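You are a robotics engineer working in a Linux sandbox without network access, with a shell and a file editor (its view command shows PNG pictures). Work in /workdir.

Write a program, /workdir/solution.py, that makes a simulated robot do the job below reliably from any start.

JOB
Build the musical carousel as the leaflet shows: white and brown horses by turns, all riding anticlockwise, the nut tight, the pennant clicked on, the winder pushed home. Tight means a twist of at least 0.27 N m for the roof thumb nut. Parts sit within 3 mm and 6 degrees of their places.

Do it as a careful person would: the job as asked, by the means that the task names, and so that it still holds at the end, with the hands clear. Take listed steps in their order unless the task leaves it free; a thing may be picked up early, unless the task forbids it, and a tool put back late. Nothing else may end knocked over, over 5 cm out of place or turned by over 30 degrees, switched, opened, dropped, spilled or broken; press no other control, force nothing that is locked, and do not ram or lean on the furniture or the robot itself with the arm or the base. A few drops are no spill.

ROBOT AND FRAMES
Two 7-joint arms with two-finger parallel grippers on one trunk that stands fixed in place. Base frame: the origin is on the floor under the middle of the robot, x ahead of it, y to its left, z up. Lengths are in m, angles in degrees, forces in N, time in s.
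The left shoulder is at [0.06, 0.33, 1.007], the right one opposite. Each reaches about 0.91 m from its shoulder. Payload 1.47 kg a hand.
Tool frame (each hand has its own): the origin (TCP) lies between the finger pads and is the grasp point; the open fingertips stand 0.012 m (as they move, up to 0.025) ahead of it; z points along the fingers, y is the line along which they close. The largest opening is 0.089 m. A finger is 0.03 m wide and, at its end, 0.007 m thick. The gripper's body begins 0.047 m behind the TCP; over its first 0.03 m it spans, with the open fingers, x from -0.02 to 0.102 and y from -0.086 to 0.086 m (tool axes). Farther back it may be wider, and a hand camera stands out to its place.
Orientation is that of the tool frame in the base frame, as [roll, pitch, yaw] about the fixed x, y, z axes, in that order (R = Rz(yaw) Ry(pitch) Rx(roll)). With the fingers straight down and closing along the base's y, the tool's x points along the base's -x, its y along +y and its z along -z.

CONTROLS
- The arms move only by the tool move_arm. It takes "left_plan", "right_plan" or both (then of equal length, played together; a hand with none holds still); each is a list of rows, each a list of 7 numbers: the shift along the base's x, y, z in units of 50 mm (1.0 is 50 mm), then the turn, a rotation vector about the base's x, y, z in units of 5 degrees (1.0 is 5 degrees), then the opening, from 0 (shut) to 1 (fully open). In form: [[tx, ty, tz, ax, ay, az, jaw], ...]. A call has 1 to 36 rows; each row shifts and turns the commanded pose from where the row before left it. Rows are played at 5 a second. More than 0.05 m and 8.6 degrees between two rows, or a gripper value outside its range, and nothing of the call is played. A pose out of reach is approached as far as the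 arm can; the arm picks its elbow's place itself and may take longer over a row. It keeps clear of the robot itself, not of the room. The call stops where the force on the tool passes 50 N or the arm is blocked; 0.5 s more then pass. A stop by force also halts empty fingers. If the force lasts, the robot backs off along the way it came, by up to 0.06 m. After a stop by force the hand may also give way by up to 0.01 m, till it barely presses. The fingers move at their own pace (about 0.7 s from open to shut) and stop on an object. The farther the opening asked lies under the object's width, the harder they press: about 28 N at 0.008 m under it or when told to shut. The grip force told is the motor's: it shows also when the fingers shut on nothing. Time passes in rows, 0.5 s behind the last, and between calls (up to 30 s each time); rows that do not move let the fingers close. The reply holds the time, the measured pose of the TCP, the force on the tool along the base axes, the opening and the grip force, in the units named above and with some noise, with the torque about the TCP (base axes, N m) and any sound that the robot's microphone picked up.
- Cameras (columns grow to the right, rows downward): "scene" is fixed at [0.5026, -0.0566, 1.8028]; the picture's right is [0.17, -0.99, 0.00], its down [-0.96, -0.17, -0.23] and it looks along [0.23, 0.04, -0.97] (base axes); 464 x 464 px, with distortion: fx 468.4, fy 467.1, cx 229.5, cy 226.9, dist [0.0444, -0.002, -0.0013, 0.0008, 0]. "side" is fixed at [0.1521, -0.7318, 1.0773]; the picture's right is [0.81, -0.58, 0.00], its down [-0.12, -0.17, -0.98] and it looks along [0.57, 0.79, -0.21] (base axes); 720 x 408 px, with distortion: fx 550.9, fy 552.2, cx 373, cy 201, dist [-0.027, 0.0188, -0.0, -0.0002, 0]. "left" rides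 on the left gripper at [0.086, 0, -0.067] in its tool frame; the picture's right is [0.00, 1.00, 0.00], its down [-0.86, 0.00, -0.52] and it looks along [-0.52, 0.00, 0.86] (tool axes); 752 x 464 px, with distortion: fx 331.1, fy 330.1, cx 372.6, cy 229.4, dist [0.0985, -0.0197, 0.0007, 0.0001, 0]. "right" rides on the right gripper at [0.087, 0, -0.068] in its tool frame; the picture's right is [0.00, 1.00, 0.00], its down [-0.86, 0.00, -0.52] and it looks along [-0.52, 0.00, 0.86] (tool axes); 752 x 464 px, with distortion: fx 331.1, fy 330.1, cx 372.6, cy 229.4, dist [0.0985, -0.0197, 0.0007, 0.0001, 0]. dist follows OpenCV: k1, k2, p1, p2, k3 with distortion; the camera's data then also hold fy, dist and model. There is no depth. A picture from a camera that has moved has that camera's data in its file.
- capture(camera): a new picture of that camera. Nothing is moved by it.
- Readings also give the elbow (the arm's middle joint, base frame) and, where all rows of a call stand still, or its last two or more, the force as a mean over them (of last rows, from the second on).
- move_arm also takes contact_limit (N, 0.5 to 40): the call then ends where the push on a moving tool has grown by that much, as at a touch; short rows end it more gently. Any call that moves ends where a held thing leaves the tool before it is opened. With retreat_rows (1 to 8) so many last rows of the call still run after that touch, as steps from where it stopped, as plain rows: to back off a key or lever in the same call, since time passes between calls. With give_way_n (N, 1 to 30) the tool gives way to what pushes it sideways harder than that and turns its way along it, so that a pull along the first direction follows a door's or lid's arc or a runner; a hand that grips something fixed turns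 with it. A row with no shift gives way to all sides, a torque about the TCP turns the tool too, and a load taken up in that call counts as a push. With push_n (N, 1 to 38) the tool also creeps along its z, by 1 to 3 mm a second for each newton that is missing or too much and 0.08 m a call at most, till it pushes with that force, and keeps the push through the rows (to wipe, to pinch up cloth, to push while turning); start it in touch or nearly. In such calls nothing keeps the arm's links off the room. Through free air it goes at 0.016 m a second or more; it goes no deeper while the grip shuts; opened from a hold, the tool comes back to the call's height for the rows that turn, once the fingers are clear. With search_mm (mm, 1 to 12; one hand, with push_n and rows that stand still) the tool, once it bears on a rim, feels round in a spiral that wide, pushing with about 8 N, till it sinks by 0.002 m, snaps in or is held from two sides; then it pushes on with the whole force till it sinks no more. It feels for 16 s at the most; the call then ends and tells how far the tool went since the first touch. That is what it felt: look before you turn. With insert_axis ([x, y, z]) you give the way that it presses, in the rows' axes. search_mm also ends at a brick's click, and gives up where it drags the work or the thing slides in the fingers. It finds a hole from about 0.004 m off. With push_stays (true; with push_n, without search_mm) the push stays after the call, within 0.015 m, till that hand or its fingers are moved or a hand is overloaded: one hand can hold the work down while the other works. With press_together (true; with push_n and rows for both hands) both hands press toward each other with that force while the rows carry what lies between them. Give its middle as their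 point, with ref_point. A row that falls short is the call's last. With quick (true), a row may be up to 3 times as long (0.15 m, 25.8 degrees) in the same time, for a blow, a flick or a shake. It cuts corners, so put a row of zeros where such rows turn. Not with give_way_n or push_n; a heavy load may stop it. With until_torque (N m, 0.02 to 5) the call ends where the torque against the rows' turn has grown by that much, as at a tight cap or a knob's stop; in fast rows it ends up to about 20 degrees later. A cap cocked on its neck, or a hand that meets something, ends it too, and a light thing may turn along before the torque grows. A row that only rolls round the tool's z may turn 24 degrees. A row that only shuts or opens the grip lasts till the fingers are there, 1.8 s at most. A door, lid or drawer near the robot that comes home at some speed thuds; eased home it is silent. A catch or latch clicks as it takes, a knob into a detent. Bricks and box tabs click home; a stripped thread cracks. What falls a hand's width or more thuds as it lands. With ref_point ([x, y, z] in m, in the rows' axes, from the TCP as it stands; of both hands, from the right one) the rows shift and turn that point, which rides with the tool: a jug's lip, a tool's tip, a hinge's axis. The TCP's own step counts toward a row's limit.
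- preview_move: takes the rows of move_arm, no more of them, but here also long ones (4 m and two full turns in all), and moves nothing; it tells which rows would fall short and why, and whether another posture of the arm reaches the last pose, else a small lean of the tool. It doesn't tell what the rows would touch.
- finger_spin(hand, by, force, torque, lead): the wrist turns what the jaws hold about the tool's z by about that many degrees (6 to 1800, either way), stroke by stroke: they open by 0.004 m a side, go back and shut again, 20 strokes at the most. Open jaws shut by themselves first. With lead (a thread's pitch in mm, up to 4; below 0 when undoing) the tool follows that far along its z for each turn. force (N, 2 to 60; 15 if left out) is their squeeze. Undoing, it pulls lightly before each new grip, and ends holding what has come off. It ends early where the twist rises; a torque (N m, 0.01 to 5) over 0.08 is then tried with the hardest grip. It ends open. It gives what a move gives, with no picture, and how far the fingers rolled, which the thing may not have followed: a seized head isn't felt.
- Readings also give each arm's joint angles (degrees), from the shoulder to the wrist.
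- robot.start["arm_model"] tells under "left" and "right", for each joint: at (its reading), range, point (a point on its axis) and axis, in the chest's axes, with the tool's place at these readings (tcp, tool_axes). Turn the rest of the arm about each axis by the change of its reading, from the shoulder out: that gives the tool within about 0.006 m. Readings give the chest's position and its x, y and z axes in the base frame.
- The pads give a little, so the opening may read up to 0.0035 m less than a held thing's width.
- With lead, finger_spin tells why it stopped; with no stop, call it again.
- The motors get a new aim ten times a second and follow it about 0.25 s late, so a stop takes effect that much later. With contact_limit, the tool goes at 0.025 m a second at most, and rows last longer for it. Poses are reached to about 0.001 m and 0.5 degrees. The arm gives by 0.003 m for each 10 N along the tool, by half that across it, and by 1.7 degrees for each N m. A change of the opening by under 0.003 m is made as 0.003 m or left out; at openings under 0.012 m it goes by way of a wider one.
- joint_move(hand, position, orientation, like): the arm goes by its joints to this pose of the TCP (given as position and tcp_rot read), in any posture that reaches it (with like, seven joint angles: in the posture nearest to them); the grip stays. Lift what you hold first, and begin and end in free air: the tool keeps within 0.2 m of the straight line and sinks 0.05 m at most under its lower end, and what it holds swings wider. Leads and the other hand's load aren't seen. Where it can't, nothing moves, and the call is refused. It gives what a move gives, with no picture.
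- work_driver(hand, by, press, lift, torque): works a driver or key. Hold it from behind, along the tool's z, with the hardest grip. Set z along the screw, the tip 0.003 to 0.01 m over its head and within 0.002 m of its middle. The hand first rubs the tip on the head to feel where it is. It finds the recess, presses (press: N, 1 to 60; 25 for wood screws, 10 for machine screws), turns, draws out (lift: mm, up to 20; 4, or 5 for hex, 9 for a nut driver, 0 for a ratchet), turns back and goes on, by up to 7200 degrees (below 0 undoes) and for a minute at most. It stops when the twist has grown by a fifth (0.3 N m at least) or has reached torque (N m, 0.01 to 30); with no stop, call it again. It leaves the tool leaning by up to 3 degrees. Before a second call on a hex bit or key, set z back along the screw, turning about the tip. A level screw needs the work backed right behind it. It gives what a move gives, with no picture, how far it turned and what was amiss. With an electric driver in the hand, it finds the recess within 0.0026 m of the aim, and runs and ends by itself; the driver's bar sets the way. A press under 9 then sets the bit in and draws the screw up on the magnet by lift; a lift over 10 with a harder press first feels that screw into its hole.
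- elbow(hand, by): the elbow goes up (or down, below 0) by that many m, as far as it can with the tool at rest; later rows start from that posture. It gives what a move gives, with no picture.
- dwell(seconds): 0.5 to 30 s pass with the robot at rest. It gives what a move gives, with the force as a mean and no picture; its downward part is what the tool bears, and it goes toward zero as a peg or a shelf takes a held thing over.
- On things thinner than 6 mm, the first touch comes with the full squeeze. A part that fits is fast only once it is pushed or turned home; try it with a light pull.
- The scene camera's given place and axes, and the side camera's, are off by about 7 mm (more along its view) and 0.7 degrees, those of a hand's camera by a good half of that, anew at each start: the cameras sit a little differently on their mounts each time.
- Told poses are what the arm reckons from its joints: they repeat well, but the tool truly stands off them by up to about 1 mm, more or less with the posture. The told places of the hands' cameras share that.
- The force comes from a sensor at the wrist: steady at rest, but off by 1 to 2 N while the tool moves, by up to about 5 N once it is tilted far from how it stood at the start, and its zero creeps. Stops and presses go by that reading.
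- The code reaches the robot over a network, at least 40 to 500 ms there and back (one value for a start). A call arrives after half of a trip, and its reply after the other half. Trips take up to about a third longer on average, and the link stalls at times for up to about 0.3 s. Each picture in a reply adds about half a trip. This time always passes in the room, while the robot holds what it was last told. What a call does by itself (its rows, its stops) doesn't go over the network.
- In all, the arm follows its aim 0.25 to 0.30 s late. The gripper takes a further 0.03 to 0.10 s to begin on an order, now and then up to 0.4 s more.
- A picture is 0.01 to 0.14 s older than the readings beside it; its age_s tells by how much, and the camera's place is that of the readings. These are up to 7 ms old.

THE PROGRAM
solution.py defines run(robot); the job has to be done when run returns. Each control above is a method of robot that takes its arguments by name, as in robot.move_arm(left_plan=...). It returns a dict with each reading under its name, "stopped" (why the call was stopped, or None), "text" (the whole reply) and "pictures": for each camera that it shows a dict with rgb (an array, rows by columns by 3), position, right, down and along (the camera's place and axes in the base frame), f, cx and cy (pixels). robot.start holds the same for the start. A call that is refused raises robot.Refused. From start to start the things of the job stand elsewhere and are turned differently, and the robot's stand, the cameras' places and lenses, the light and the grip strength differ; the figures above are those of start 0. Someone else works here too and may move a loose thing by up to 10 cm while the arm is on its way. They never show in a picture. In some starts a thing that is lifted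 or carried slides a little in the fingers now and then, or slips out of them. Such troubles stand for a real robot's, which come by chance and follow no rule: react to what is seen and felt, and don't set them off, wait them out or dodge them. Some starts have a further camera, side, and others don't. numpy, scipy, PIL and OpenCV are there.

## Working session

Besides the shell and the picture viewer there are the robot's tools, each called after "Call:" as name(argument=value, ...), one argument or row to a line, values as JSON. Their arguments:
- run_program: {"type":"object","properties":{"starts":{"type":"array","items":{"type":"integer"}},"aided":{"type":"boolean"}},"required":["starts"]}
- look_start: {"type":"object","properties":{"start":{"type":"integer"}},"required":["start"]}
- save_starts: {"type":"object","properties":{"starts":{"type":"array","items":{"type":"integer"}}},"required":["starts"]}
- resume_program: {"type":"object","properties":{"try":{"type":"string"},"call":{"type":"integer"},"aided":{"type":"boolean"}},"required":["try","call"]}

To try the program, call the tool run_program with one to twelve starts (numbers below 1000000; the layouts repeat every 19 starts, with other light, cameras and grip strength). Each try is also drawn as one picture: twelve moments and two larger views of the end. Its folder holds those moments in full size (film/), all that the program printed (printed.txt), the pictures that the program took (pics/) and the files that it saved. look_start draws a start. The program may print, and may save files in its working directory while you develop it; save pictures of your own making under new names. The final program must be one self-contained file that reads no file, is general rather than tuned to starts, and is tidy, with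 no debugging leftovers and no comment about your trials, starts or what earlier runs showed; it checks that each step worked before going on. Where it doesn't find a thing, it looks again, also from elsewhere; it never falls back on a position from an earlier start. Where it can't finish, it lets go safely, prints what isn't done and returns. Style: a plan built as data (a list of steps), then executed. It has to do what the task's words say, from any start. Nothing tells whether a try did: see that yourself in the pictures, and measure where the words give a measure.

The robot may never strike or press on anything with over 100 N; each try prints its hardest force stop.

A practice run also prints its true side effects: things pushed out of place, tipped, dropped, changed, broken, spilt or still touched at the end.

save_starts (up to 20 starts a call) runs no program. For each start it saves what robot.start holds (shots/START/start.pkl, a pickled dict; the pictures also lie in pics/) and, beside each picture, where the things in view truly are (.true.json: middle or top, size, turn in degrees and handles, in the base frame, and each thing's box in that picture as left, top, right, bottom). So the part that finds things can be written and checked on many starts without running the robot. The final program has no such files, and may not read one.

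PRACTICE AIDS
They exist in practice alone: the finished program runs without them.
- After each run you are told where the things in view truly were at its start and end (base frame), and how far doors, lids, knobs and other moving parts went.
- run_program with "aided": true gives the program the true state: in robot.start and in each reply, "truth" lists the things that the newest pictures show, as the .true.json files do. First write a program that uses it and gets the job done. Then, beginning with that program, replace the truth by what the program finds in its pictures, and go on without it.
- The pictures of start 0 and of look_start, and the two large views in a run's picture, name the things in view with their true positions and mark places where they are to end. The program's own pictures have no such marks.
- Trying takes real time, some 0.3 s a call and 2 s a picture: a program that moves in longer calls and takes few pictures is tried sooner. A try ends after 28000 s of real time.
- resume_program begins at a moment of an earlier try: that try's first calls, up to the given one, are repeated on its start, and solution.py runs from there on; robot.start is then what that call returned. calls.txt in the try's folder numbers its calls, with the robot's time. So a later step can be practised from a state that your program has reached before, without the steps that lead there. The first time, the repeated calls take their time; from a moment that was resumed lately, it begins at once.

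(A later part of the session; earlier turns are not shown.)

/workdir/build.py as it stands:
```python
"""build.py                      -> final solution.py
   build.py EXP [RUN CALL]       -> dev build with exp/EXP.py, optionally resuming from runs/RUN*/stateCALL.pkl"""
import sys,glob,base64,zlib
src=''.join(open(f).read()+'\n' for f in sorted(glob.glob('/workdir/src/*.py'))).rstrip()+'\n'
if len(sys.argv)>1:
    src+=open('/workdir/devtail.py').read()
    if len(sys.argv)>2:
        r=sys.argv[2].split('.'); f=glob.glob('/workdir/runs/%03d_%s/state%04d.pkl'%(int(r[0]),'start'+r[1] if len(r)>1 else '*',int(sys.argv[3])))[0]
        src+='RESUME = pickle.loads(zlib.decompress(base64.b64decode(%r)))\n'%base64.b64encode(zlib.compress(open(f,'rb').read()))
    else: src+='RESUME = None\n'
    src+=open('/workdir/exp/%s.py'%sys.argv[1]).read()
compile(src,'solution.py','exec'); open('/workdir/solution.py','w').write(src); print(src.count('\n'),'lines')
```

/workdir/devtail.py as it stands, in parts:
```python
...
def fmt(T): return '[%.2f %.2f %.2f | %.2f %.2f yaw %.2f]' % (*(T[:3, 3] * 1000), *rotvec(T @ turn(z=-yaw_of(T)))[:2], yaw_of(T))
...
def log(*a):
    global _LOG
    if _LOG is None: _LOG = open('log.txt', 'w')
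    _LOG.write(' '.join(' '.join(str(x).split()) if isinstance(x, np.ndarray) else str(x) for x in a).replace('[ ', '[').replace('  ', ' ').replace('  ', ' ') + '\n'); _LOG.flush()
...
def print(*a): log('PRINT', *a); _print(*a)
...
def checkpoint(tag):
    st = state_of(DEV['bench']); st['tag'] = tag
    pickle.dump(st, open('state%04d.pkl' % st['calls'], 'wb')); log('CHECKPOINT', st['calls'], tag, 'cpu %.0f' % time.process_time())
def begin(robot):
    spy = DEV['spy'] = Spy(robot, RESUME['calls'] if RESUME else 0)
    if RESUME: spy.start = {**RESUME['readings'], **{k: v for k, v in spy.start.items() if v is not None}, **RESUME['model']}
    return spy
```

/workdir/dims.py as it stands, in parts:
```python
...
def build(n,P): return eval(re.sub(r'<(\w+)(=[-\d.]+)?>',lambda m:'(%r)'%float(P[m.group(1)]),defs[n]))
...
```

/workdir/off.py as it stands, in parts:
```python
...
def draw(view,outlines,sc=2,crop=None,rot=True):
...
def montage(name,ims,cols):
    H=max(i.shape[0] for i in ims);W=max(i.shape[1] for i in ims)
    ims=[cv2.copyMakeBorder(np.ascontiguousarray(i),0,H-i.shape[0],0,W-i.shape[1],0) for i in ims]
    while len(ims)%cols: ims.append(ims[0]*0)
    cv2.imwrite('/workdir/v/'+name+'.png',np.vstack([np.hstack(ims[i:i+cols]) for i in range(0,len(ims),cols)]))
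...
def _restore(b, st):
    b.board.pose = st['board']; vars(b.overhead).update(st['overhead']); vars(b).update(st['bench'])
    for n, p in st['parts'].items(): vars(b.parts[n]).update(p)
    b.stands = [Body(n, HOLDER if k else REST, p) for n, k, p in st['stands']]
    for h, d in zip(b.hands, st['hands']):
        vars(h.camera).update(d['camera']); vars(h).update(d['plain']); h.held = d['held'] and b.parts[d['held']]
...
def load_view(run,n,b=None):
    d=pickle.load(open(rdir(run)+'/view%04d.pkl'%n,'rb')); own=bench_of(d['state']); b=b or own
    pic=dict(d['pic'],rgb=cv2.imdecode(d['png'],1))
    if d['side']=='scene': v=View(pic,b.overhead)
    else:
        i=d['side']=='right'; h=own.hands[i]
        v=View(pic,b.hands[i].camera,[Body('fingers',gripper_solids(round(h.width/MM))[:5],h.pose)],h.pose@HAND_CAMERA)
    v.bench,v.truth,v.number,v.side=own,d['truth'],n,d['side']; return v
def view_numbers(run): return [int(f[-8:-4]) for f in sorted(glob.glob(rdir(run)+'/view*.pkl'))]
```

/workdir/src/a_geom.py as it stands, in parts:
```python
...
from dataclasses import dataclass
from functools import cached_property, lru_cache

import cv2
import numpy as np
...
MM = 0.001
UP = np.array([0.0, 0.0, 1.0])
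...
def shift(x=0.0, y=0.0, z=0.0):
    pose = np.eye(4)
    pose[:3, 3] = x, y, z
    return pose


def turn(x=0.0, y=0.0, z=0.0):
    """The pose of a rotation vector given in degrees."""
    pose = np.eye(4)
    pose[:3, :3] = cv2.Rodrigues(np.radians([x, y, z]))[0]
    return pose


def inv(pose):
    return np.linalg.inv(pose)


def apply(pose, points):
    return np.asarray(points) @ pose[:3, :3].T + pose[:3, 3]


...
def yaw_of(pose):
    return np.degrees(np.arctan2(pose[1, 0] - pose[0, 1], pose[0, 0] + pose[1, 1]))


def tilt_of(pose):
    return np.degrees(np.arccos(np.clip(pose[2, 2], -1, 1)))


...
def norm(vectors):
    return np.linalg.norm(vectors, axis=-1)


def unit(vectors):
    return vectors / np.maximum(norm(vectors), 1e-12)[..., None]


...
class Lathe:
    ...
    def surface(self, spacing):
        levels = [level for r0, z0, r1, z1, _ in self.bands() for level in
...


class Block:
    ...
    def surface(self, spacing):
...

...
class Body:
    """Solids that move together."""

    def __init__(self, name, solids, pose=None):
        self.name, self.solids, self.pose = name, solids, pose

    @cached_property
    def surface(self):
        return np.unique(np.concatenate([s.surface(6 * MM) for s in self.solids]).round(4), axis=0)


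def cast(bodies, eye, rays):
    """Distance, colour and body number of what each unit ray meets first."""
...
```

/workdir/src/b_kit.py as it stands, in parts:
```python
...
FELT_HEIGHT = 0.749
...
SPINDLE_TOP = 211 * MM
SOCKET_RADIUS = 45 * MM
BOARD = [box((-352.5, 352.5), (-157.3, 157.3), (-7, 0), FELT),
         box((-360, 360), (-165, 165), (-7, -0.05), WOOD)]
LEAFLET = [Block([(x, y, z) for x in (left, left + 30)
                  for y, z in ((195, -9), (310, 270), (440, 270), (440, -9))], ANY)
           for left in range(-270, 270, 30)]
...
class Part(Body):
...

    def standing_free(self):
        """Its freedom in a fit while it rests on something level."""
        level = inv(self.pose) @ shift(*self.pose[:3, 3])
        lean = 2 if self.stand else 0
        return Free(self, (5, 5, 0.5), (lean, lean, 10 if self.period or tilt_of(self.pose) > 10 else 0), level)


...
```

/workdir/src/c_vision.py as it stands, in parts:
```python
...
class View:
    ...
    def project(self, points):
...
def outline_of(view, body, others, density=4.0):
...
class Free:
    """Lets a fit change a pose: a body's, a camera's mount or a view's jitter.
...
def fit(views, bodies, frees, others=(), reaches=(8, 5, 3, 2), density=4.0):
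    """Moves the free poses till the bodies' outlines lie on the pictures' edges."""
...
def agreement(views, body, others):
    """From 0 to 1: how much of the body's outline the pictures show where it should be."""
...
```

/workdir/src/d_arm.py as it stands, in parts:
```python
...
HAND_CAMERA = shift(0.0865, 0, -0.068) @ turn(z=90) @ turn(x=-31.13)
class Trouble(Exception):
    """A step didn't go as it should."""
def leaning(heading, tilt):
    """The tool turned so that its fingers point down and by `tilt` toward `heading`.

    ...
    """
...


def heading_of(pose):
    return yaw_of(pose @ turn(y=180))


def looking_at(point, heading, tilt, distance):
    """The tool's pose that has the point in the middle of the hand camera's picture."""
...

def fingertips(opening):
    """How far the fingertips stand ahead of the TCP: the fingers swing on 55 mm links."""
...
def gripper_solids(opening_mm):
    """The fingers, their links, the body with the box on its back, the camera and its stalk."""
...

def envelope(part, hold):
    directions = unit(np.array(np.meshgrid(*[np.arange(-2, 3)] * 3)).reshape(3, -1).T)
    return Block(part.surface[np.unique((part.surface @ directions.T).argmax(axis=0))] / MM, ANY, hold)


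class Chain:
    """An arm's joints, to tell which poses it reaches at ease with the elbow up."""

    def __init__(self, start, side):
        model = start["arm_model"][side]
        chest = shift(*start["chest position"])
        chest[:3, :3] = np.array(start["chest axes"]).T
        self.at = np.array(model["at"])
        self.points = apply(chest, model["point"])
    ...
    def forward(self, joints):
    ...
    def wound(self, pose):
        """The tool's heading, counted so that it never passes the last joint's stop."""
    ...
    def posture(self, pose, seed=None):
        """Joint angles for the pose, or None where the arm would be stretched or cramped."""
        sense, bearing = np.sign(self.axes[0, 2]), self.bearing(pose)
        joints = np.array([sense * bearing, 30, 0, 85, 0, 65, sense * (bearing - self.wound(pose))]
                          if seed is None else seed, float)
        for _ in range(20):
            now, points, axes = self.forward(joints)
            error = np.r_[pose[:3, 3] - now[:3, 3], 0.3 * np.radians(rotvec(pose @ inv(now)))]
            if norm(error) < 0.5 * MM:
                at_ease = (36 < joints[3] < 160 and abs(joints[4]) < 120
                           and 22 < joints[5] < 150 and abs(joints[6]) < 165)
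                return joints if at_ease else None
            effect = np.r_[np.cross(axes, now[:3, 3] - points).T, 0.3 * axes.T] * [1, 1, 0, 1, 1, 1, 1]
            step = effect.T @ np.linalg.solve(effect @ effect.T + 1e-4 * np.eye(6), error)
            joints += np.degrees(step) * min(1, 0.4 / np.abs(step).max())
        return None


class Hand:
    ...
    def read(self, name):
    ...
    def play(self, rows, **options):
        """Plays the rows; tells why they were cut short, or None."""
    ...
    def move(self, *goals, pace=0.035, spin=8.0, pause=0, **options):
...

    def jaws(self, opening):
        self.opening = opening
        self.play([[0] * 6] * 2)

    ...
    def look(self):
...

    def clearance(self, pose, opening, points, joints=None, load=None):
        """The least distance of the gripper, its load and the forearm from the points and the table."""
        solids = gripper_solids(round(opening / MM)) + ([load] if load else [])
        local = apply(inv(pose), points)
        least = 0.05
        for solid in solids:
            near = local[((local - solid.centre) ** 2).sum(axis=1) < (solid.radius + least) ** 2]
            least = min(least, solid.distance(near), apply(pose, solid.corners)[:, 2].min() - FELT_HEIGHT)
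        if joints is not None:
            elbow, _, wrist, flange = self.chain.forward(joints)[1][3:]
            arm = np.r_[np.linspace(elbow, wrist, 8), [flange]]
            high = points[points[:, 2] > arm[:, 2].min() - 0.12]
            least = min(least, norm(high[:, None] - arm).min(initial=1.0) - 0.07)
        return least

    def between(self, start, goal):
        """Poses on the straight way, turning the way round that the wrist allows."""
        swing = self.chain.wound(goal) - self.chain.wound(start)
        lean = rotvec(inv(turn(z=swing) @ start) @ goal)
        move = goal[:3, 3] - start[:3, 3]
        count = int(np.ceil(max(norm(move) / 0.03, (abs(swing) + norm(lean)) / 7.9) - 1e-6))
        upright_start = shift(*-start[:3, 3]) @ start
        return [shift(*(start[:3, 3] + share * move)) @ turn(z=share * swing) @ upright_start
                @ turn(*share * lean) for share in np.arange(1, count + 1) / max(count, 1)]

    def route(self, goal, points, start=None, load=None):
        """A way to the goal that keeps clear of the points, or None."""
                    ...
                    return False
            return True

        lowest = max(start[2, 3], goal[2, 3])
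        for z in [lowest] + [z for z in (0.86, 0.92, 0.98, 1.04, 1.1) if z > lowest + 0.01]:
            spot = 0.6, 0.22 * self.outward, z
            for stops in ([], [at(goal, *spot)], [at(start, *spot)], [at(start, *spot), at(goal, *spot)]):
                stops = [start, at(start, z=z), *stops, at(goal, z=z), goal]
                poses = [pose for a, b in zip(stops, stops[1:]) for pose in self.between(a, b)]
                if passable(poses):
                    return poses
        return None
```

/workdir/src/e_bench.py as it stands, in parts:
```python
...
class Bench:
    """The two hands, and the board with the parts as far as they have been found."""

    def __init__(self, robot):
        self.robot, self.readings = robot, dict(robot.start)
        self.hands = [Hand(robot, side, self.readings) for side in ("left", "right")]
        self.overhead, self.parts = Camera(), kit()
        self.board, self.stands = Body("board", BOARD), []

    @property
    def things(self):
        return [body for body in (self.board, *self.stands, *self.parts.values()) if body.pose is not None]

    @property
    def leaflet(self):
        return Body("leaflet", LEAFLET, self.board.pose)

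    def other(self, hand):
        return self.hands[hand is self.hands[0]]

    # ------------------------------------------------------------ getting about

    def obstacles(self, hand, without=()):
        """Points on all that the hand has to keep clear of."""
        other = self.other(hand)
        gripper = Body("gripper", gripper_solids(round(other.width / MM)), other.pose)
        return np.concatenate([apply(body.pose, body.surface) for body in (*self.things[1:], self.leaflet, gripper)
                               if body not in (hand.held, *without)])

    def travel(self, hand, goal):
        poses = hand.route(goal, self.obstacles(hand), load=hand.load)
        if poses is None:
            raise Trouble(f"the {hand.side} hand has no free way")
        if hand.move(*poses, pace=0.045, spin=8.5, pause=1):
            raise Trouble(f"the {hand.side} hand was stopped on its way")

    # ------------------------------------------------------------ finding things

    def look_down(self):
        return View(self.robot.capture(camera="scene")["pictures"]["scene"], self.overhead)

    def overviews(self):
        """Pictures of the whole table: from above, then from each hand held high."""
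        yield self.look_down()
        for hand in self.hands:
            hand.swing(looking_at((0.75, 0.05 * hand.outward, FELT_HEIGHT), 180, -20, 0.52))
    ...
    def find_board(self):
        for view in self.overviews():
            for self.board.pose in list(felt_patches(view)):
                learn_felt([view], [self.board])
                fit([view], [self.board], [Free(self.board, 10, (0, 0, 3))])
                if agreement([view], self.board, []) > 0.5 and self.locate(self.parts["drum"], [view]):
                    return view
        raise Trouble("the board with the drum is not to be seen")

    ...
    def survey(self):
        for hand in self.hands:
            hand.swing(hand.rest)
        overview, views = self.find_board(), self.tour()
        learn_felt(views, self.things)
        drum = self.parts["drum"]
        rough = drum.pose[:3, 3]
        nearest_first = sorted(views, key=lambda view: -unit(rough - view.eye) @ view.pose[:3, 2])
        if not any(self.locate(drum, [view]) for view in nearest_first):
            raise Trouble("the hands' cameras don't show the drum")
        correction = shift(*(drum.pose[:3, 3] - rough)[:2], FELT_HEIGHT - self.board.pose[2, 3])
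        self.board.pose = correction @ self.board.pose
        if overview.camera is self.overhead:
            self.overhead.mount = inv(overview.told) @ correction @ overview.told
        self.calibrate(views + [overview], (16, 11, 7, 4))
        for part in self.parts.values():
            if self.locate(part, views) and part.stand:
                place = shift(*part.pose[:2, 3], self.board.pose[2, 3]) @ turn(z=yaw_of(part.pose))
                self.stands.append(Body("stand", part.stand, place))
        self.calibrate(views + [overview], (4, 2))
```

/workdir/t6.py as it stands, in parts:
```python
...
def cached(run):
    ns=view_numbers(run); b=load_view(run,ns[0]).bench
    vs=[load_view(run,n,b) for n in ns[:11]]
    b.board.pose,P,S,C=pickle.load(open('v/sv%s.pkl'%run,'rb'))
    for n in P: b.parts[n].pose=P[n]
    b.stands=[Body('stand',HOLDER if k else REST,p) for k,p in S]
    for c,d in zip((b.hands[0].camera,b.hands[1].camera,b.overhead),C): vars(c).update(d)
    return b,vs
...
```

```bash
cd /workdir
cut -c1-520 runs/005_start0/log.txt
```

```text
jm right t 5.1 p [0.5997, -0.35, 0.9999] rot [-180.0, 39.9, -120.0] F [0.2, 0.1, -0.5] T [0.04, 0.0, 0.01] w 0.0889 g 0.1 q [-16.3, 5.0, 0.8, 113.8, 46.2, 59.2, 80.6]  
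x.2 [ 0.5995 -0.3497  1.    ] (0 -0.1 0|0 0 0) (1.1 -0.1 -0.1|0 0 0) (1.1 -0.1 -0.1|0 0 0) (1.1 -0.1 -0.1|0 0 0) (1.1 -0.1 -0.1|0 0 0) (1.1 -0.1 -0.1|0 0 0) (2.1 0 0|0 0 0) (2.1 0 0|0 0 0) (2.1 0 0|0 0 0) (2.1 0 0|0 0 0) (2.1 0 0|0 0 0)
y.2 [ 0.6016 -0.3497  1.    ] (0 0 0|0 0 0) (1.0 0.4 0|0 0 0) (1.0 0.4 0|0 0 0) (1.0 0.4 0|0 0 0) (1.0 0.4 0|0 0 0) (0.9 1.0 -0.1|0 0 0) (0.9 0.9 -0.1|0 0 0) (0.9 0.9 -0.1|0 0 0) (0.9 1.0 -0.1|0 0 0) (0.9 1.0 -0.1|0 0 0) (0.8 2.2 0.1|0 0 0)
z.2 [ 0.6024 -0.3475  1.0001] (0.1 0.1 0|0 0 0) (0.1 0 0|0 0 0) (-0.3 -0.1 1.1|0 0 0) (-0.3 0 1.0|0 0 0) (-0.3 -0.1 1.0|0 0 0) (-0.3 -0.1 1.0|0 0 0) (-0.3 -0.1 1.0|0 0 0) (-0.2 -0.1 2.1|0 0 0) (-0.2 -0.1 2.0|0 0 0) (-0.2 -0.1 2.0|0 0 0) (-0.2 -0.1 2.0|0 0 0)
-x.2 [ 0.6022 -0.3476  1.0021] (0 0 0|0 0 0) (0 0 0|0 0 0) (-0.9 -0.3 -0.2|0 0 0) (-0.9 -0.2 -0.2|0 0 0) (-0.9 -0.2 -0.2|0 0 0) (-0.9 -0.2 -0.2|0 0 0) (-0.9 -0.2 -0.2|0 0 0) (-1.9 -0.4 -0.3|0 0 0) (-1.9 -0.4 -0.3|0 0 0) (-1.9 -0.4 -0.3|0 0 0) (-1.9 -0.4 -0.3|0 0 0)
x1.3 [ 0.6003 -0.348   1.0018] (1.0 0.3 0.1|0 0 0) (2.1 0.4 0.1|0 0 0) (3.2 0.6 0.1|0 0 0) (4.5 -0.1 0.2|0 0 0) (5.8 0.4 0.4|0 0 0) (6.9 0.2 0.4|0 0 0)
y5.3 [ 0.6072 -0.3478  1.0022] (0.2 5.3 0|0 0 0) (0.4 10.3 0.1|0 0 0) (0.5 15.9 0.1|0 0 0) (0.5 21.1 -0.1|0 0 0) (0.8 26.7 0|0 0 0) (0.8 31.6 -0.1|0 0 0)
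rz.15 [ 0.608  -0.3162  1.0021] (0.1 0 -0.1|0 0 0) (0.1 0 0|0 0 0) (0.2 0 0|0 0 0.5) (0.2 0 0|0 0 0.5) (0.2 0 0|0 0 0.5) (0.2 -0.1 -0.1|0 0 1.0) (0.2 -0.1 0|0 0 1.0) (0.2 -0.1 -0.1|0 0 1.0) (0.3 -0.2 -0.1|0 0 1.5) (0.3 -0.1 -0.1|0 0 1.5)
x.2c [ 0.6083 -0.3163  1.002 ] (0 0 0|0 0 0) (0 0 0|0 0 0) (0 0 0|0 0 0) (0 0 0|0 0 0) (1.0 0.3 0|0 0 0) (0.9 0.3 0|0 0 0) (0.9 0.3 0|0 0 0) (0.9 0.3 0|0 0 0)
x.2z-3 [ 0.6092 -0.316   1.002 ] (-0.2 0.1 -2.9|0 0 0) (0.9 0.1 -5.7|0 0 0) (0.8 0 -9.0|0 0 0) (0.9 0.2 -11.9|0 0 0) (1.0 0.1 -14.7|0 0 0) (1.2 -0.1 -17.7|0 0 0) (1.1 0 -20.9|0 0 0) (2.4 0.1 -23.8|0 0 0)
x.2g [ 0.6116 -0.3159  0.9782] (0 0 0|0 0 0) (0 0 0|0 0 0) (0 0 0|0 0 0) (0 0 0|0 0 0) (0 0 0|0 0 0) (0.9 0.3 0.2|0 0 0) (0.9 0.3 0.2|0 0 0) (0.9 0.3 0.2|0 0 0)
```

```bash
cd /workdir; python - <<'E'
s=open('src/d_arm.py').read()
i=s.index('    def clearance'); j=s.index('    def between')
s=s[:i]+'''    def clearance(self, pose, opening, points, joints=None, load=None):
        """The least distance of the gripper, its load and the forearm from the points, up to 0.05 m."""
        solids = gripper_solids(round(opening / MM)) + ([load] if load else [])
        local = apply(inv(pose), points[((points - apply(pose, -0.07 * UP)) ** 2).sum(axis=1) < 0.24 ** 2])
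        least = 0.05
        for solid in solids:
            near = local[((local - solid.centre) ** 2).sum(axis=1) < (solid.radius + least) ** 2]
            least = min(least, solid.distance(near))
        if joints is not None:
            elbow, _, wrist, flange = self.chain.forward(joints)[1][3:]
            arm = np.r_[np.linspace(elbow, wrist, 8), [flange]]
            high = points[points[:, 2] > arm[:, 2].min() - 0.12][::3]
            least = min(least, norm(high[:, None] - arm).min(initial=1.0) - 0.07)
        return least

'''+s[j:]
s=s.replace('''def envelope(part, hold):''','''def headroom(pose, opening):
    """How far the gripper stays above the felt."""
    return min(apply(pose, solid.corners)[:, 2].min() for solid in gripper_solids(round(opening / MM))) - FELT_HEIGHT


def envelope(part, hold):''')
s=s.replace('''                at_ease = (36 < joints[3] < 160 and abs(joints[4]) < 120
                           and 22 < joints[5] < 150 and abs(joints[6]) < 165)
                return joints if at_ease else None
''','''                return joints if strain(joints) < 1 else None
''')
s=s.replace('''class Chain:''','''def strain(joints):
    """From 0 to 1 as the elbow or the wrist nears the end of its easy range."""
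    return np.abs((joints[3:] - [98, 0, 86, 0]) / [62, 120, 64, 165]).max()


class Chain:''')
s=s.replace('''    def jaws(self, opening):''','''    def settle(self, goal):
        """Goes to a nearby pose, and makes up for what the arm falls short by."""
        self.move(goal, pace=0.02, pause=2)
        miss = goal[:3, 3] - self.pose[:3, 3]
        if np.abs(miss).max() > 0.55 * MM:
            self.move(shift(*(miss / MM).round() * MM) @ self.aim, pause=2)

    def jaws(self, opening):''')
open('src/d_arm.py','w').write(s)
s=open('src/a_geom.py').read()
s=s.replace('''    def __init__(self, name, solids, pose=None):
        self.name, self.solids, self.pose = name, solids, pose
''','''    def __init__(self, name, solids, pose=None, spacing=6 * MM):
        self.name, self.solids, self.pose, self.spacing = name, solids, pose, spacing
''').replace("s.surface(6 * MM) for s in self.solids","s.surface(self.spacing) for s in self.solids")
open('src/a_geom.py','w').write(s)
s=open('src/e_bench.py').read()
i=s.index('    @property\n    def leaflet'); j=s.index('    def other')
s=s[:i]+s[j:]
s=s.replace('''        self.board, self.stands = Body("board", BOARD), []''','''        self.board, self.leaflet, self.stands = Body("board", BOARD), Body("leaflet", LEAFLET, spacing=0.03), []''')
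s=s.replace('''                if agreement([view], self.board, []) > 0.5 and''','''                self.leaflet.pose = self.board.pose
                if agreement([view], self.board, []) > 0.5 and''')
s=s.replace("        self.board.pose = correction @ self.board.pose\n","        self.board.pose = self.leaflet.pose = correction @ self.board.pose\n")
s=s.replace('''    # ------------------------------------------------------------ finding things
''','''    def watch(self, hand, point, across=None):
        """Brings a free hand to where its camera sees the point, best at right angles to a heading."""
        points, other = self.obstacles(hand), self.other(hand)
        hiding = self.things + [Body("gripper", gripper_solids(round(other.width / MM)), other.pose)]
        choices = []
        for heading, tilt, distance in product(range(0, 360, 15), (15, 30, 45), (0.2, 0.24, 0.28)):
            pose = looking_at(point, heading, tilt, distance)
            askew = 0 if across is None else np.cos(np.radians(heading - across)) ** 2
            swing = abs(hand.chain.wound(pose) - hand.chain.wound(hand.aim)) / 360
            choices.append((2 * askew + 5 * distance + abs(tilt - 30) / 100 + swing / 2, pose))
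        for _, pose in sorted(choices, key=lambda choice: choice[0]):
            eye = (pose @ HAND_CAMERA)[:3, 3]
            if headroom(pose, hand.opening) < 0.03 or hand.clearance(pose, hand.opening, points) < 0.03:
                continue
            if cast(hiding, eye, unit(point - eye)[None])[0][0] > norm(point - eye) - 0.03:
                poses = hand.chain.posture(pose) is not None and hand.route(pose, points)
                if poses and not hand.move(*poses, pace=0.045, spin=8.5, pause=2):
                    return True
        return False

    # ------------------------------------------------------------ finding things
''')
open('src/e_bench.py','w').write(s)
s=open('src/a_geom.py').read()
s=s.replace("from functools import cached_property, lru_cache\n","from functools import cached_property, lru_cache\nfrom itertools import product\n")
open('src/a_geom.py','w').write(s)
s=open('src/d_arm.py').read()
s=s.replace("                poses = [pose for a, b in zip(stops, stops[1:]) for pose in self.between(a, b)]\n","                poses = [pose for a, b in zip(stops, stops[1:]) for pose in self.between(a, b)] or [goal]\n")
open('src/d_arm.py','w').write(s)
for f in ('devtail.py','off.py'):
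    s=open(f).read(); s=s.replace("b.board.pose = st['board'];","b.board.pose = b.leaflet.pose = st['board'];"); open(f,'w').write(s)
s=open('t6.py').read(); s=s.replace("    for n in P:","    b.leaflet.pose=b.board.pose\n    for n in P:"); open('t6.py','w').write(s)
E
cat > src/f_grip.py <<'E'

# ---------------------------------------------------------------- choosing a grip

ALL_ROUND = range(0, 360, 10)
BACK_OFF = shift(z=-0.06)


@dataclass
class Grip:
    """The tool's pose in the part's frame, the part's width there, and the openings to take and leave it."""
    tool: np.ndarray
    width: float
    wide: float
    loose: float


def grips(width, corner, headings, tilts, inset=0, play=(16, 8)):
    """Grips whose lowest finger corner lies `inset` short of the point `corner`; all in mm."""
    to_tool = shift(-15 * MM, 0, -fingertips(width * MM))
    return [Grip(shift(*np.array(corner) * MM) @ turn(z=heading) @ shift(-inset * MM) @ leaning(0, tilt) @ to_tool,
                 width * MM, (width + play[0]) * MM, (width + play[1]) * MM)
            for tilt in tilts for heading in headings]


def awkwardness(hand, stations, limit):
    """How near the arm comes to its limits and to obstacles at these (pose, opening, points)."""
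    total = 0
    for pose, opening, points in stations:
        joints = hand.chain.posture(pose)
        if joints is None or headroom(pose, opening) < 1 * MM:
            return np.inf
        total += 0.5 * strain(joints) ** 6 + 3 * MM / max(hand.clearance(pose, opening, points, joints), 1e-6)
        if total > limit:
            return np.inf
    return total


def choose_grip(bench, step, part):
    """The hand, grip and seat with which the part is best taken and set in."""
    best, choice = 8.0, None
    for hand in bench.hands:
        points = bench.obstacles(hand, without=[part, bench.other(hand)])
        for grip, seat in product(step.grips, step.seats(bench, part)):
            take, leave = part.pose @ grip.tool, seat @ grip.tool
            cost = abs(hand.chain.wound(take) - hand.chain.wound(leave)) / 600
            cost += 0.5 * max(0, -hand.outward * part.pose[1, 3])
            cost += awkwardness(hand, [(leave, grip.loose, points), (take, grip.wide, points),
                                       (step.before(seat) @ grip.tool, grip.width, points),
                                       (leave @ BACK_OFF, grip.loose, points),
                                       (take @ BACK_OFF, grip.wide, points)], best - cost)
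            if cost < best:
                best, choice = cost, (hand, grip, seat)
    if choice is None:
        raise Trouble(f"no hand can take the {part.name} and set it in")
    return choice
E
python - <<'E'
s=open('/workdir/src/e_bench.py').read()
i=s.index('    def obstacles'); j=s.index('    def travel')
s=s[:i]+'''    def obstacles(self, hand, without=()):
        """Points on all that the hand has to keep clear of."""
        bodies = [body for body in (*self.things[1:], self.leaflet) if body not in (hand.held, *without)]
        if self.other(hand) not in without:
            bodies.append(self.other(hand).gripper)
        return np.concatenate([apply(body.pose, body.surface) for body in bodies])

'''+s[j:]
s=s.replace('''        points, other = self.obstacles(hand), self.other(hand)
        hiding = self.things + [Body("gripper", gripper_solids(round(other.width / MM)), other.pose)]
''','''        points, hiding = self.obstacles(hand), self.things + [self.other(hand).gripper]
''')
open('/workdir/src/e_bench.py','w').write(s)
s=open('/workdir/src/d_arm.py').read()
s=s.replace('''    @property
    def load(self):''','''    @property
    def gripper(self):
        return Body("gripper", gripper_solids(round(self.width / MM)), self.pose)

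    @property
    def load(self):''')
open('/workdir/src/d_arm.py','w').write(s)
E
cat > src/g_steps.py <<'E'

# ---------------------------------------------------------------- the steps

@dataclass
class Step:
    """Sets a part into its seat, a pose in the base's frame, over the last `depth` mm against `way`."""
    part: str
    base: str
    seat: np.ndarray
    depth: float
    grips: list
    way: tuple = (0, 0, 1)

    def seats(self, bench, part):
        """The seat, turned in the ways that make no difference to the part."""
        seat = bench.parts[self.base].pose @ self.seat
        if not part.period:
            return [seat @ turn(z=yaw_of(part.pose) - yaw_of(seat) + yaw) for yaw in (0, -40, 40)]
        return [seat @ turn(z=yaw) for yaw in range(0, 360, part.period)]

    def before(self, seat, gap=6):
        """The part's pose `gap` mm short of where it begins to go in."""
        return seat @ shift(*np.array(self.way) * (self.depth + gap) * MM)
E
cat > src/y_plan.py <<'E'

# ---------------------------------------------------------------- the plan

def on_spindle(height):
    return shift(z=height * MM), SPINDLE_TOP / MM - height


def in_socket(angle):
    """A horse's seat: seen from above, it heads anticlockwise round the platform."""
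    return turn(z=angle) @ shift(SOCKET_RADIUS, 0, 4 * MM) @ turn(z=90), 12.3


BY_KNOB = grips(11.8, (0, 0, 76), ALL_ROUND, (20, 30, 40), inset=3)
PLAN = [
    Step("movement", "drum", shift(30 * MM, 0, 12 * MM), 4.3,
         grips(16.4, (-1.2, -12, 12), (-90, 90), (20, 25, 30, 35), inset=2, play=(14, 6))
         + grips(36.7, (4, 0, 10), (0, 180), (20, 25, 30, 35), play=(14, 6))),
    Step("winder", "drum", shift(71 * MM, 0, 24 * MM), 20,
         grips(28, (18, 0, -9), [180], (25, 35), play=(12, 8)), way=(1, 0, 0)),
    Step("cover", "drum", *on_spindle(40), grips(23.5, (0, 0, 5.7), ALL_ROUND, [40])),
    Step("platform", "drum", *on_spindle(55), grips(23.5, (0, 0, 6.5), ALL_ROUND, [40])),
    Step("first brown horse", "platform", *in_socket(90), BY_KNOB),
    Step("first white horse", "platform", *in_socket(180), BY_KNOB),
    Step("second white horse", "platform", *in_socket(0), BY_KNOB),
    Step("second brown horse", "platform", *in_socket(270), BY_KNOB),
    Step("column", "drum", *on_spindle(73), grips(25.5, (0, 0, 68), ALL_ROUND, (30, 35, 40), inset=1)),
    Step("roof", "drum", *on_spindle(159), grips(23.5, (0, 0, 27), ALL_ROUND, (30, 40), inset=1)),
    Step("nut", "drum", *on_spindle(199), grips(23.6, (0, 0, 2), ALL_ROUND, [25], inset=2)),
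    Step("pennant", "drum", shift(z=215 * MM), 8, grips(12.8, (0, 0, 3), (0, 180), (25, 35), inset=2)),
]
E
cat > t8.py <<'E'
from t6 import *
b,vs=cached('6.0')
for h in b.hands: h.aim=h.rest
b.parts['platform'].pose=b.parts['platform'].pose@turn(z=-round(yaw_of(inv(b.board.pose)@b.parts['platform'].pose)/90)*90)
for st in PLAN:
    p=b.parts[st.part]; t=time.time()
    try: h,g,seat=choose_grip(b,st,p)
    except Trouble as e: print(e); continue
    pts=b.obstacles(h,[p,b.other(h)]); print(st.part,h.side,'%.1fs'%(time.time()-t),'w %.1f'%(g.width*1000),'tilt %.0f'%(180-tilt_of(seat@g.tool)),'seat yaw %.0f'%yaw_of(seat),end=' ')
    for T,o in ((p.pose@g.tool,g.wide),(st.before(seat)@g.tool,g.width),(seat@g.tool,g.loose)):
        q=h.chain.posture(T); print('| hd %.0f cl %.1f'%(heading_of(T),1000*h.clearance(T,o,pts,q)),q[3:].round(),end=' ')
    print(); p.pose=b.parts[st.base].pose@st.seat
E
python t8.py
```

```text
movement right 0.2s w 36.7 tilt 25 seat yaw -91 | hd 89 cl 25.6 [ 78.  31.  39. 108.] | hd 89 cl 7.9 [70. 30. 54. 92.] | hd 89 cl 3.1 [70. 30. 53. 91.] 
no hand can take the winder and set it in
cover left 0.9s w 23.5 tilt 40 seat yaw -0 | hd -80 cl 41.9 [54. 45. 66. 73.] | hd -80 cl 9.5 [ 70.  41.  59. 101.] | hd -80 cl 9.0 [77. 53. 44. 84.] 
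platform left 1.1s w 23.5 tilt 40 seat yaw -91 | hd -91 cl 50.0 [100.  47.  60.  50.] | hd -91 cl 10.2 [56. 41. 71. 95.] | hd -91 cl 6.6 [67. 47. 57. 81.] 
first brown horse right 0.7s w 11.8 tilt 40 seat yaw 89 | hd -91 cl 19.9 [ 72. -32.  83. -53.] | hd 89 cl 6.8 [44. 41. 71. 93.] | hd 89 cl 5.4 [46. 42. 69. 92.] 
first white horse right 0.8s w 11.8 tilt 40 seat yaw 179 | hd 58 cl 25.3 [126.  61.  47.  62.] | hd -31 cl 18.3 [ 62. -43.  62. -91.] | hd -31 cl 15.3 [ 63. -44.  61. -90.] 
second white horse right 0.8s w 11.8 tilt 30 seat yaw -1 | hd -31 cl 39.5 [124. -43.  32. -89.] | hd 59 cl 11.0 [ 88.  30.  40. 120.] | hd 59 cl 11.2 [ 89.  31.  38. 118.] 
second brown horse right 0.9s w 11.8 tilt 40 seat yaw -91 | hd -51 cl 35.8 [125. -56.  43. -65.] | hd -51 cl 16.8 [ 65. -41.  76. -75.] | hd -51 cl 13.7 [ 66. -42.  74. -74.] 
column right 2.8s w 25.5 tilt 40 seat yaw -0 | hd 80 cl 50.0 [103.  49.  59.  59.] | hd 80 cl 50.0 [ 64.  39.  67. 105.] | hd 80 cl 11.7 [78. 47. 52. 91.] 
roof right 3.4s w 23.5 tilt 40 seat yaw -151 | hd 79 cl 50.0 [64. 45. 65. 71.] | hd 79 cl 25.0 [ 71.  41.  61. 101.] | hd 79 cl 13.0 [76. 44. 55. 96.] 
nut right 0.9s w 23.6 tilt 25 seat yaw -0 | hd -30 cl 50.0 [ 85. -34.  48. -83.] | hd -30 cl 9.1 [  54.  -23.   72. -112.] | hd -30 cl 4.5 [  57.  -24.   69. -110.] 
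pennant right 0.1s w 12.8 tilt 35 seat yaw -91 | hd 90 cl 24.1 [110.  57.  40.  64.] | hd 89 cl 7.7 [56. 35. 73. 99.] | hd 89 cl 3.9 [58. 35. 71. 98.] 
```

```bash
cd /workdir; sed -i 's/grips(28, (18, 0, -9), \[180\], (25, 35), play=(12, 8))/grips(28, (24, 0, -11), [180], (20, 25), play=(12, 8))/' src/y_plan.py
cat >> src/g_steps.py <<'E'


SQUEEZE = 9 * MM


def take(bench, hand, part, grip):
    """Looks at the part from near, grips it and lifts it."""
    bench.park(bench.other(hand))
    hand.opening = max(grip.wide, 0.05)
    bench.travel(hand, part.pose @ grip.tool @ BACK_OFF)
    view, was = hand.look(), part.pose
    fit([view], [part], [part.standing_free(1.0)], bench.things, (6, 3, 2))
    log("TAKE", part.name, fmt(inv(was) @ part.pose), agreement([view], part, bench.things))
    hand.opening = grip.wide
    hand.move(part.pose @ grip.tool @ shift(z=-0.035), pace=0.01)
    if hand.move(part.pose @ grip.tool, pace=0.005, contact_limit=5):
        raise Trouble(f"the fingers met something beside the {part.name}")
    hand.settle(part.pose @ grip.tool)
    hand.jaws(grip.width - SQUEEZE)
    hand.held, hand.hold = part, inv(hand.pose) @ part.pose
    hand.move(shift(z=0.025) @ hand.aim, pace=0.008)


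def line_up(bench, hand, step, seat_in_base):
    part, base, watcher = hand.held, bench.parts[step.base], bench.other(hand)
    hover = step.before(base.pose @ seat_in_base)
    bench.travel(hand, hover @ inv(hand.hold))
    views = [hand.look()]
    if bench.watch(watcher, hover[:3, 3], heading_of(hand.pose)):
        views.append(watcher.look())
    was, base_was = part.pose, base.pose
    for some in (views[:1], views):
        part.pose, base.pose = was, base_was
        for view in views:
            view.jitter = np.eye(4)
        frees = [Free(part, (2, 0.5, 2), (2, 4, 2), inv(hand.hold) @ shift(0.008, 0, 0.015)),
                 Free(base, (1, 1, 0.7), (0, 0, 1)), Free(views[0], 0.2, 0.05)]
        fit(some, [part, base], frees + [Free(view, 1, 0.15) for view in some[1:]], bench.things, (8, 5, 3, 2))
        log("LINE", len(some), "part", fmt(inv(was) @ part.pose), "base", fmt(inv(base_was) @ base.pose), "rel", fmt(inv(base.pose @ seat_in_base) @ part.pose), [round(agreement([v], part, bench.things), 2) for v in some])
    hand.hold = inv(hand.pose) @ part.pose
    hand.settle(step.before(base.pose @ seat_in_base, 3) @ inv(hand.hold))
    return base.pose @ seat_in_base
E
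python - <<'E'
s=open('/workdir/src/b_kit.py').read()
i=s.index('    def standing_free'); j=s.index('def kit')
s=s[:i]+'''    def standing_free(self, off=5.0):
        """Its freedom in a fit while it rests on something level, some `off` mm from where it is thought."""
        level = inv(self.pose) @ shift(*self.pose[:3, 3])
        lean, swivel = bool(self.stand), bool(self.period or tilt_of(self.pose) > 10)
        return Free(self, (off, off, 0.5), off * np.array([0.4 * lean, 0.4 * lean, 2 * swivel]), level)


'''+s[j:]
open('/workdir/src/b_kit.py','w').write(s)
s=open('/workdir/src/e_bench.py').read()
s=s.replace('''    def watch(''','''    def park(self, hand):
        if norm(hand.aim[:3, 3] - hand.rest[:3, 3]) > 0.02:
            self.travel(hand, hand.rest)

    def watch(''').replace("if hand.move(*poses, pace=0.045, spin=8.5, pause=1):","if hand.move(*poses, pace=0.045, spin=8.5, pause=2):")
open('/workdir/src/e_bench.py','w').write(s)
E
python t8.py | head -2 | cut -c1-250
cat > exp/m1.py <<'E'
def run(robot):
    b = Bench(begin(robot))
    b.survey(); checkpoint('survey')
    st = PLAN[0]; p = b.parts[st.part]
    h, g, seat = choose_grip(b, st, p)
    take(b, h, p, g); checkpoint('taken')
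    seat = line_up(b, h, st, inv(b.parts[st.base].pose) @ seat); checkpoint('lined')
    h.move(seat @ shift(z=-2*MM) @ inv(h.hold), pace=0.002, contact_limit=5)
    log('at', fmt(inv(seat) @ p.pose))
    h.look(); b.other(h).look()
    h.held = None; h.jaws(g.loose); h.move(h.aim @ BACK_OFF, pace=0.015); h.look(); checkpoint('placed')
E
python build.py m1
```

```text
movement right 0.2s w 36.7 tilt 25 seat yaw -91 | hd 89 cl 25.6 [ 78.  31.  39. 108.] | hd 89 cl 7.9 [70. 30. 54. 92.] | hd 89 cl 3.1 [70. 30. 53. 91.] 
winder right 0.0s w 28.0 tilt 20 seat yaw -91 | hd 89 cl 13.9 [ 44.  20.  58. 116.] | hd 89 cl 12.0 [77. 25. 52. 88.] | hd 89 cl 3.0 [75. 25. 52. 91.] 
1309 lines
```

Call:
run_program(
  starts=[0],
  aided=true,
)

```text
start 0: the program ran to its end; ended at 125 s after 46 calls; force stops 0; side effects: none; picture: runs/007_start0/film.png
truly, at the start (base frame, m): carousel drum middle [0.704, -0.012, 0.854], turned -91.0 degrees; music movement middle [0.582, 0.157, 0.762], turned -91.0 degrees; drum cover middle [0.779, 0.268, 0.756], turned -91.0 degrees; carousel platform middle [0.62, 0.274, 0.758], turned -91.0 degrees; white carousel horse middle [0.573, -0.146, 0.797], turned -91.0 degrees; brown carousel horse middle [0.572, -0.236, 0.797], turned -91.0 degrees; white carousel horse middle [0.57, -0.326, 0.797], turned -91.0 degrees; brown carousel horse middle [0.637, -0.192, 0.797], turned -91.0 degrees; mirror column middle [0.634, -0.295, 0.792], turned -91.0 degrees; carousel roof middle [0.759, -0.287, 0.769], turned -91.0 degrees; carousel winder middle [0.657, 0.155, 0.764], turned -91.0 degrees; roof thumb nut middle [0.576, 0.082, 0.761], turned -91.0 degrees; carousel pennant middle [0.573, -0.055, 0.768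], turned -91.0 degrees; carousel project board middle [0.704, -0.011, 0.751], turned -91.0 degrees
truly, at the end (base frame, m): carousel drum middle [0.705, -0.012, 0.854], turned -91.0 degrees; music movement middle [0.704, -0.042, 0.777], turned -92.0 degrees; drum cover middle [0.779, 0.268, 0.756], turned -91.0 degrees; carousel platform middle [0.62, 0.274, 0.758], turned -91.0 degrees; white carousel horse middle [0.573, -0.146, 0.797], turned -91.0 degrees; brown carousel horse middle [0.572, -0.236, 0.797], turned -91.0 degrees; white carousel horse middle [0.57, -0.326, 0.797], turned -91.0 degrees; brown carousel horse middle [0.637, -0.192, 0.797], turned -91.0 degrees; mirror column middle [0.634, -0.295, 0.792], turned -91.0 degrees; carousel roof middle [0.759, -0.287, 0.769], turned -91.0 degrees; carousel winder middle [0.657, 0.155, 0.764], turned -91.0 degrees; roof thumb nut middle [0.576, 0.082, 0.761], turned -91.0 degrees; carousel pennant middle [0.573, -0.055, 0.768], turned -91.0 degrees; carousel project board middle [0.704, -0.011, 0.751], turned -91.0 degrees; carousel leaflet middle [1.025, -0.029, 0.873], turned -96.0 degrees
```

```bash
cd /workdir; sed -n '/CHECKPOINT 25/,$p' runs/007_start0/log.txt | cut -c1-260
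cat > vw.py <<'E'
"""vw.py RUN scale cols N[:part[:halfsize]] ...  shows saved views (upright), optionally cropped round a part with its believed outline"""
from off import *
run,sc,cols=sys.argv[1],float(sys.argv[2]),int(sys.argv[3]); ims=[]
for a in sys.argv[4:]:
    ps=a.split(':'); v=load_view(run,int(ps[0])); b=v.bench; O=[];crop=None
    if len(ps)>1:
        p=[q for n,q in b.parts.items() if n.startswith(ps[1].lstrip('+').replace('_',' '))][0]
        if ps[1][0]=='+': O=[outline_of(v,q,b.things,6) for q in b.things]
        c=v.project(apply(p.pose,p.surface.mean(0))); r=float(ps[2]) if len(ps)>2 else 100
        if r: crop=(c[0]-r,c[1]-r,c[0]+r,c[1]+r)
    ims.append(draw(v,O,sc,crop,v.side!='scene'))
montage('a',ims,cols)
E
python vw.py 7 0.8 3 $(python -c "
from off import *
print(*view_numbers(7)[11:])")
```

```text
CHECKPOINT 25 survey cpu 18
 #26 move_ r n30 t93 p[584.9 132. 842.5] r[180. 24.9 -90.6] F[0.2 0. -0.1] M[0.39 0.13 -0.25] T[0.01 0.03 0.01] w50.7 g0 q[38 43 -1 82 30 44 108]
 #27 capture right
TAKE movement [0.01 0.44 0.06 | 0.00 0.00 yaw 0.96] 0.4639738712328115
 #28 move_ r n3 t94 p[585.9 142.4 820. ] r[-180. 24.9 -89.6] F[0.3 0.2 -0.1] T[-0.02 0.04 0.02] w50.7 g0 q[38 46 0 79 30 43 107]
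 #29 move_ r n7 {'contact_limit': 5} t96 p[586.1 157.2 789.4] r[180. 25. -89.5] F[0.4 0.1 0. ] T[-0.01 0.04 0.02] w50.7 g0 q[39 51 0 76 30 41 107]
 #30 move_ r n3 t97 p[586. 157.1 789. ] r[-180. 24.9 -89.6] F[0.3 0.1 0. ] M[0.29 0.14 0.02] T[0. 0.03 0.02] w50.7 g0 q[39 51 0 76 30 41 107]
 #31 move_ r n3 t98 p[581.7 155.2 787.1] r[-180. 25. -89.6] F[0.3 0.2 -0.1] M[0.2 0.16 -0.07] T[-0.02 0.03 0.02] w50.7 g0 q[39 51 0 78 31 40 106]
 #32 move_ r n2 t100 p[581.7 155.1 787.3] r[-180. 25. -89.6] F[0.2 0.3 0.1] M[0.19 0.16 0.02] T[-0.02 0.01 0.02] w39.4 g28 q[39 51 0 78 31 40 106]
 #33 move_ r n4 t101 p[581.6 155.3 811.3] r[-180. 24.9 -89.6] F[0.2 0. -0.6] T[0.02 0.02 0.01] w39.4 g28 q[39 48 0 78 30 42 108]
CHECKPOINT 33 taken cpu 18
 #34 move_ r n30 t108 p[706.5 -39.4 810.7] r[179.7 25. -90.9] F[0.1 0.1 -0.5] M[0.3 0.14 -0.84] T[-0.01 0.01 0.01] w39.4 g28 q[21 53 -6 68 35 56 90]
 #35 capture right
 #36 move_ l n36 t116 p[564.4 -44.2 1002.6] r[180. 30.3 179.9] F[0.1 -1. 0.2] T[0.14 0.03 0.1 ] w88.9 g0 q[ 35 14 8 102 -31 45 -119]
 #37 move_ l n6 t118 p[565.4 -43.7 891.3] r[180. 30.3 -180. ] F[0. -0.2 0.3] M[0.21 -0.46 -0.02] T[0.04 0.02 0.05] w88.9 g0 q[ 36 22 4 108 -42 32 -108]
 #38 capture left
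LINE 1 part [0.69 -0.20 0.15 | 0.05 -3.19 yaw -0.01] base [0.02 0.22 0.11 | 0.00 0.00 yaw -0.03] rel [-1.93 2.67 11.38 | -0.22 -3.19 yaw 0.06] [np.float64(0.52)]
LINE 2 part [0.38 -0.24 0.04 | 0.08 -3.06 yaw -0.17] base [0.00 0.20 0.10 | 0.00 0.00 yaw -0.02] rel [-2.22 2.64 11.28 | -0.19 -3.06 yaw -0.11] [np.float64(0.52), np.float64(0.19)]
 #39 move_ r n3 t119 p[707.8 -41.4 808.6] r[179.9 28. -90.8] F[0.2 0.3 -0.5] M[0.12 0.28 -0.53] T[-0.02 0.02 0. ] w39.4 g28 q[19 53 -4 69 37 55 87]
 #40 move_ r n3 t121 p[703.6 -43. 806.5] r[179.9 28. -90.8] F[0.2 0.2 -0.4] M[0.18 0.19 -0.4 ] T[-0.03 0.03 0.02] w39.4 g28 q[20 52 -4 71 37 54 87]
CHECKPOINT 40 lined cpu 18
 #41 move_ r n5 {'contact_limit': 5} t122 p[703.8 -43.2 805.3] r[179.9 28. -90.8] F[0.3 0.1 -0.1] T[-0.03 0.03 0.01] w39.4 g28 q[19 52 -4 71 37 54 86] STOP stopped in row 4 (right hand): the force on the tool changed by as much as was asked; the commanded pose
at [-0.29 0.02 5.66 | -0.02 -0.06 yaw -0.10]
 #42 capture right
 #43 capture left
 #44 move_ r n2 t123 p[703.8 -43.1 805.3] r[180. 28. -90.8] F[0.2 0.2 -0.1] M[0.28 0.21 -0.06] T[-0.02 0.03 0.01] w42.9 g0 q[20 52 -4 71 37 54 86]
 #45 move_ r n4 t125 p[703.9 -71.6 858. ] r[180. 28. -90.8] F[0.3 0.2 -0.3] T[0. 0.05 0.02] w42.9 g0 q[18 46 -5 72 36 59 87]
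 #46 capture right
CHECKPOINT 46 placed cpu 19
```

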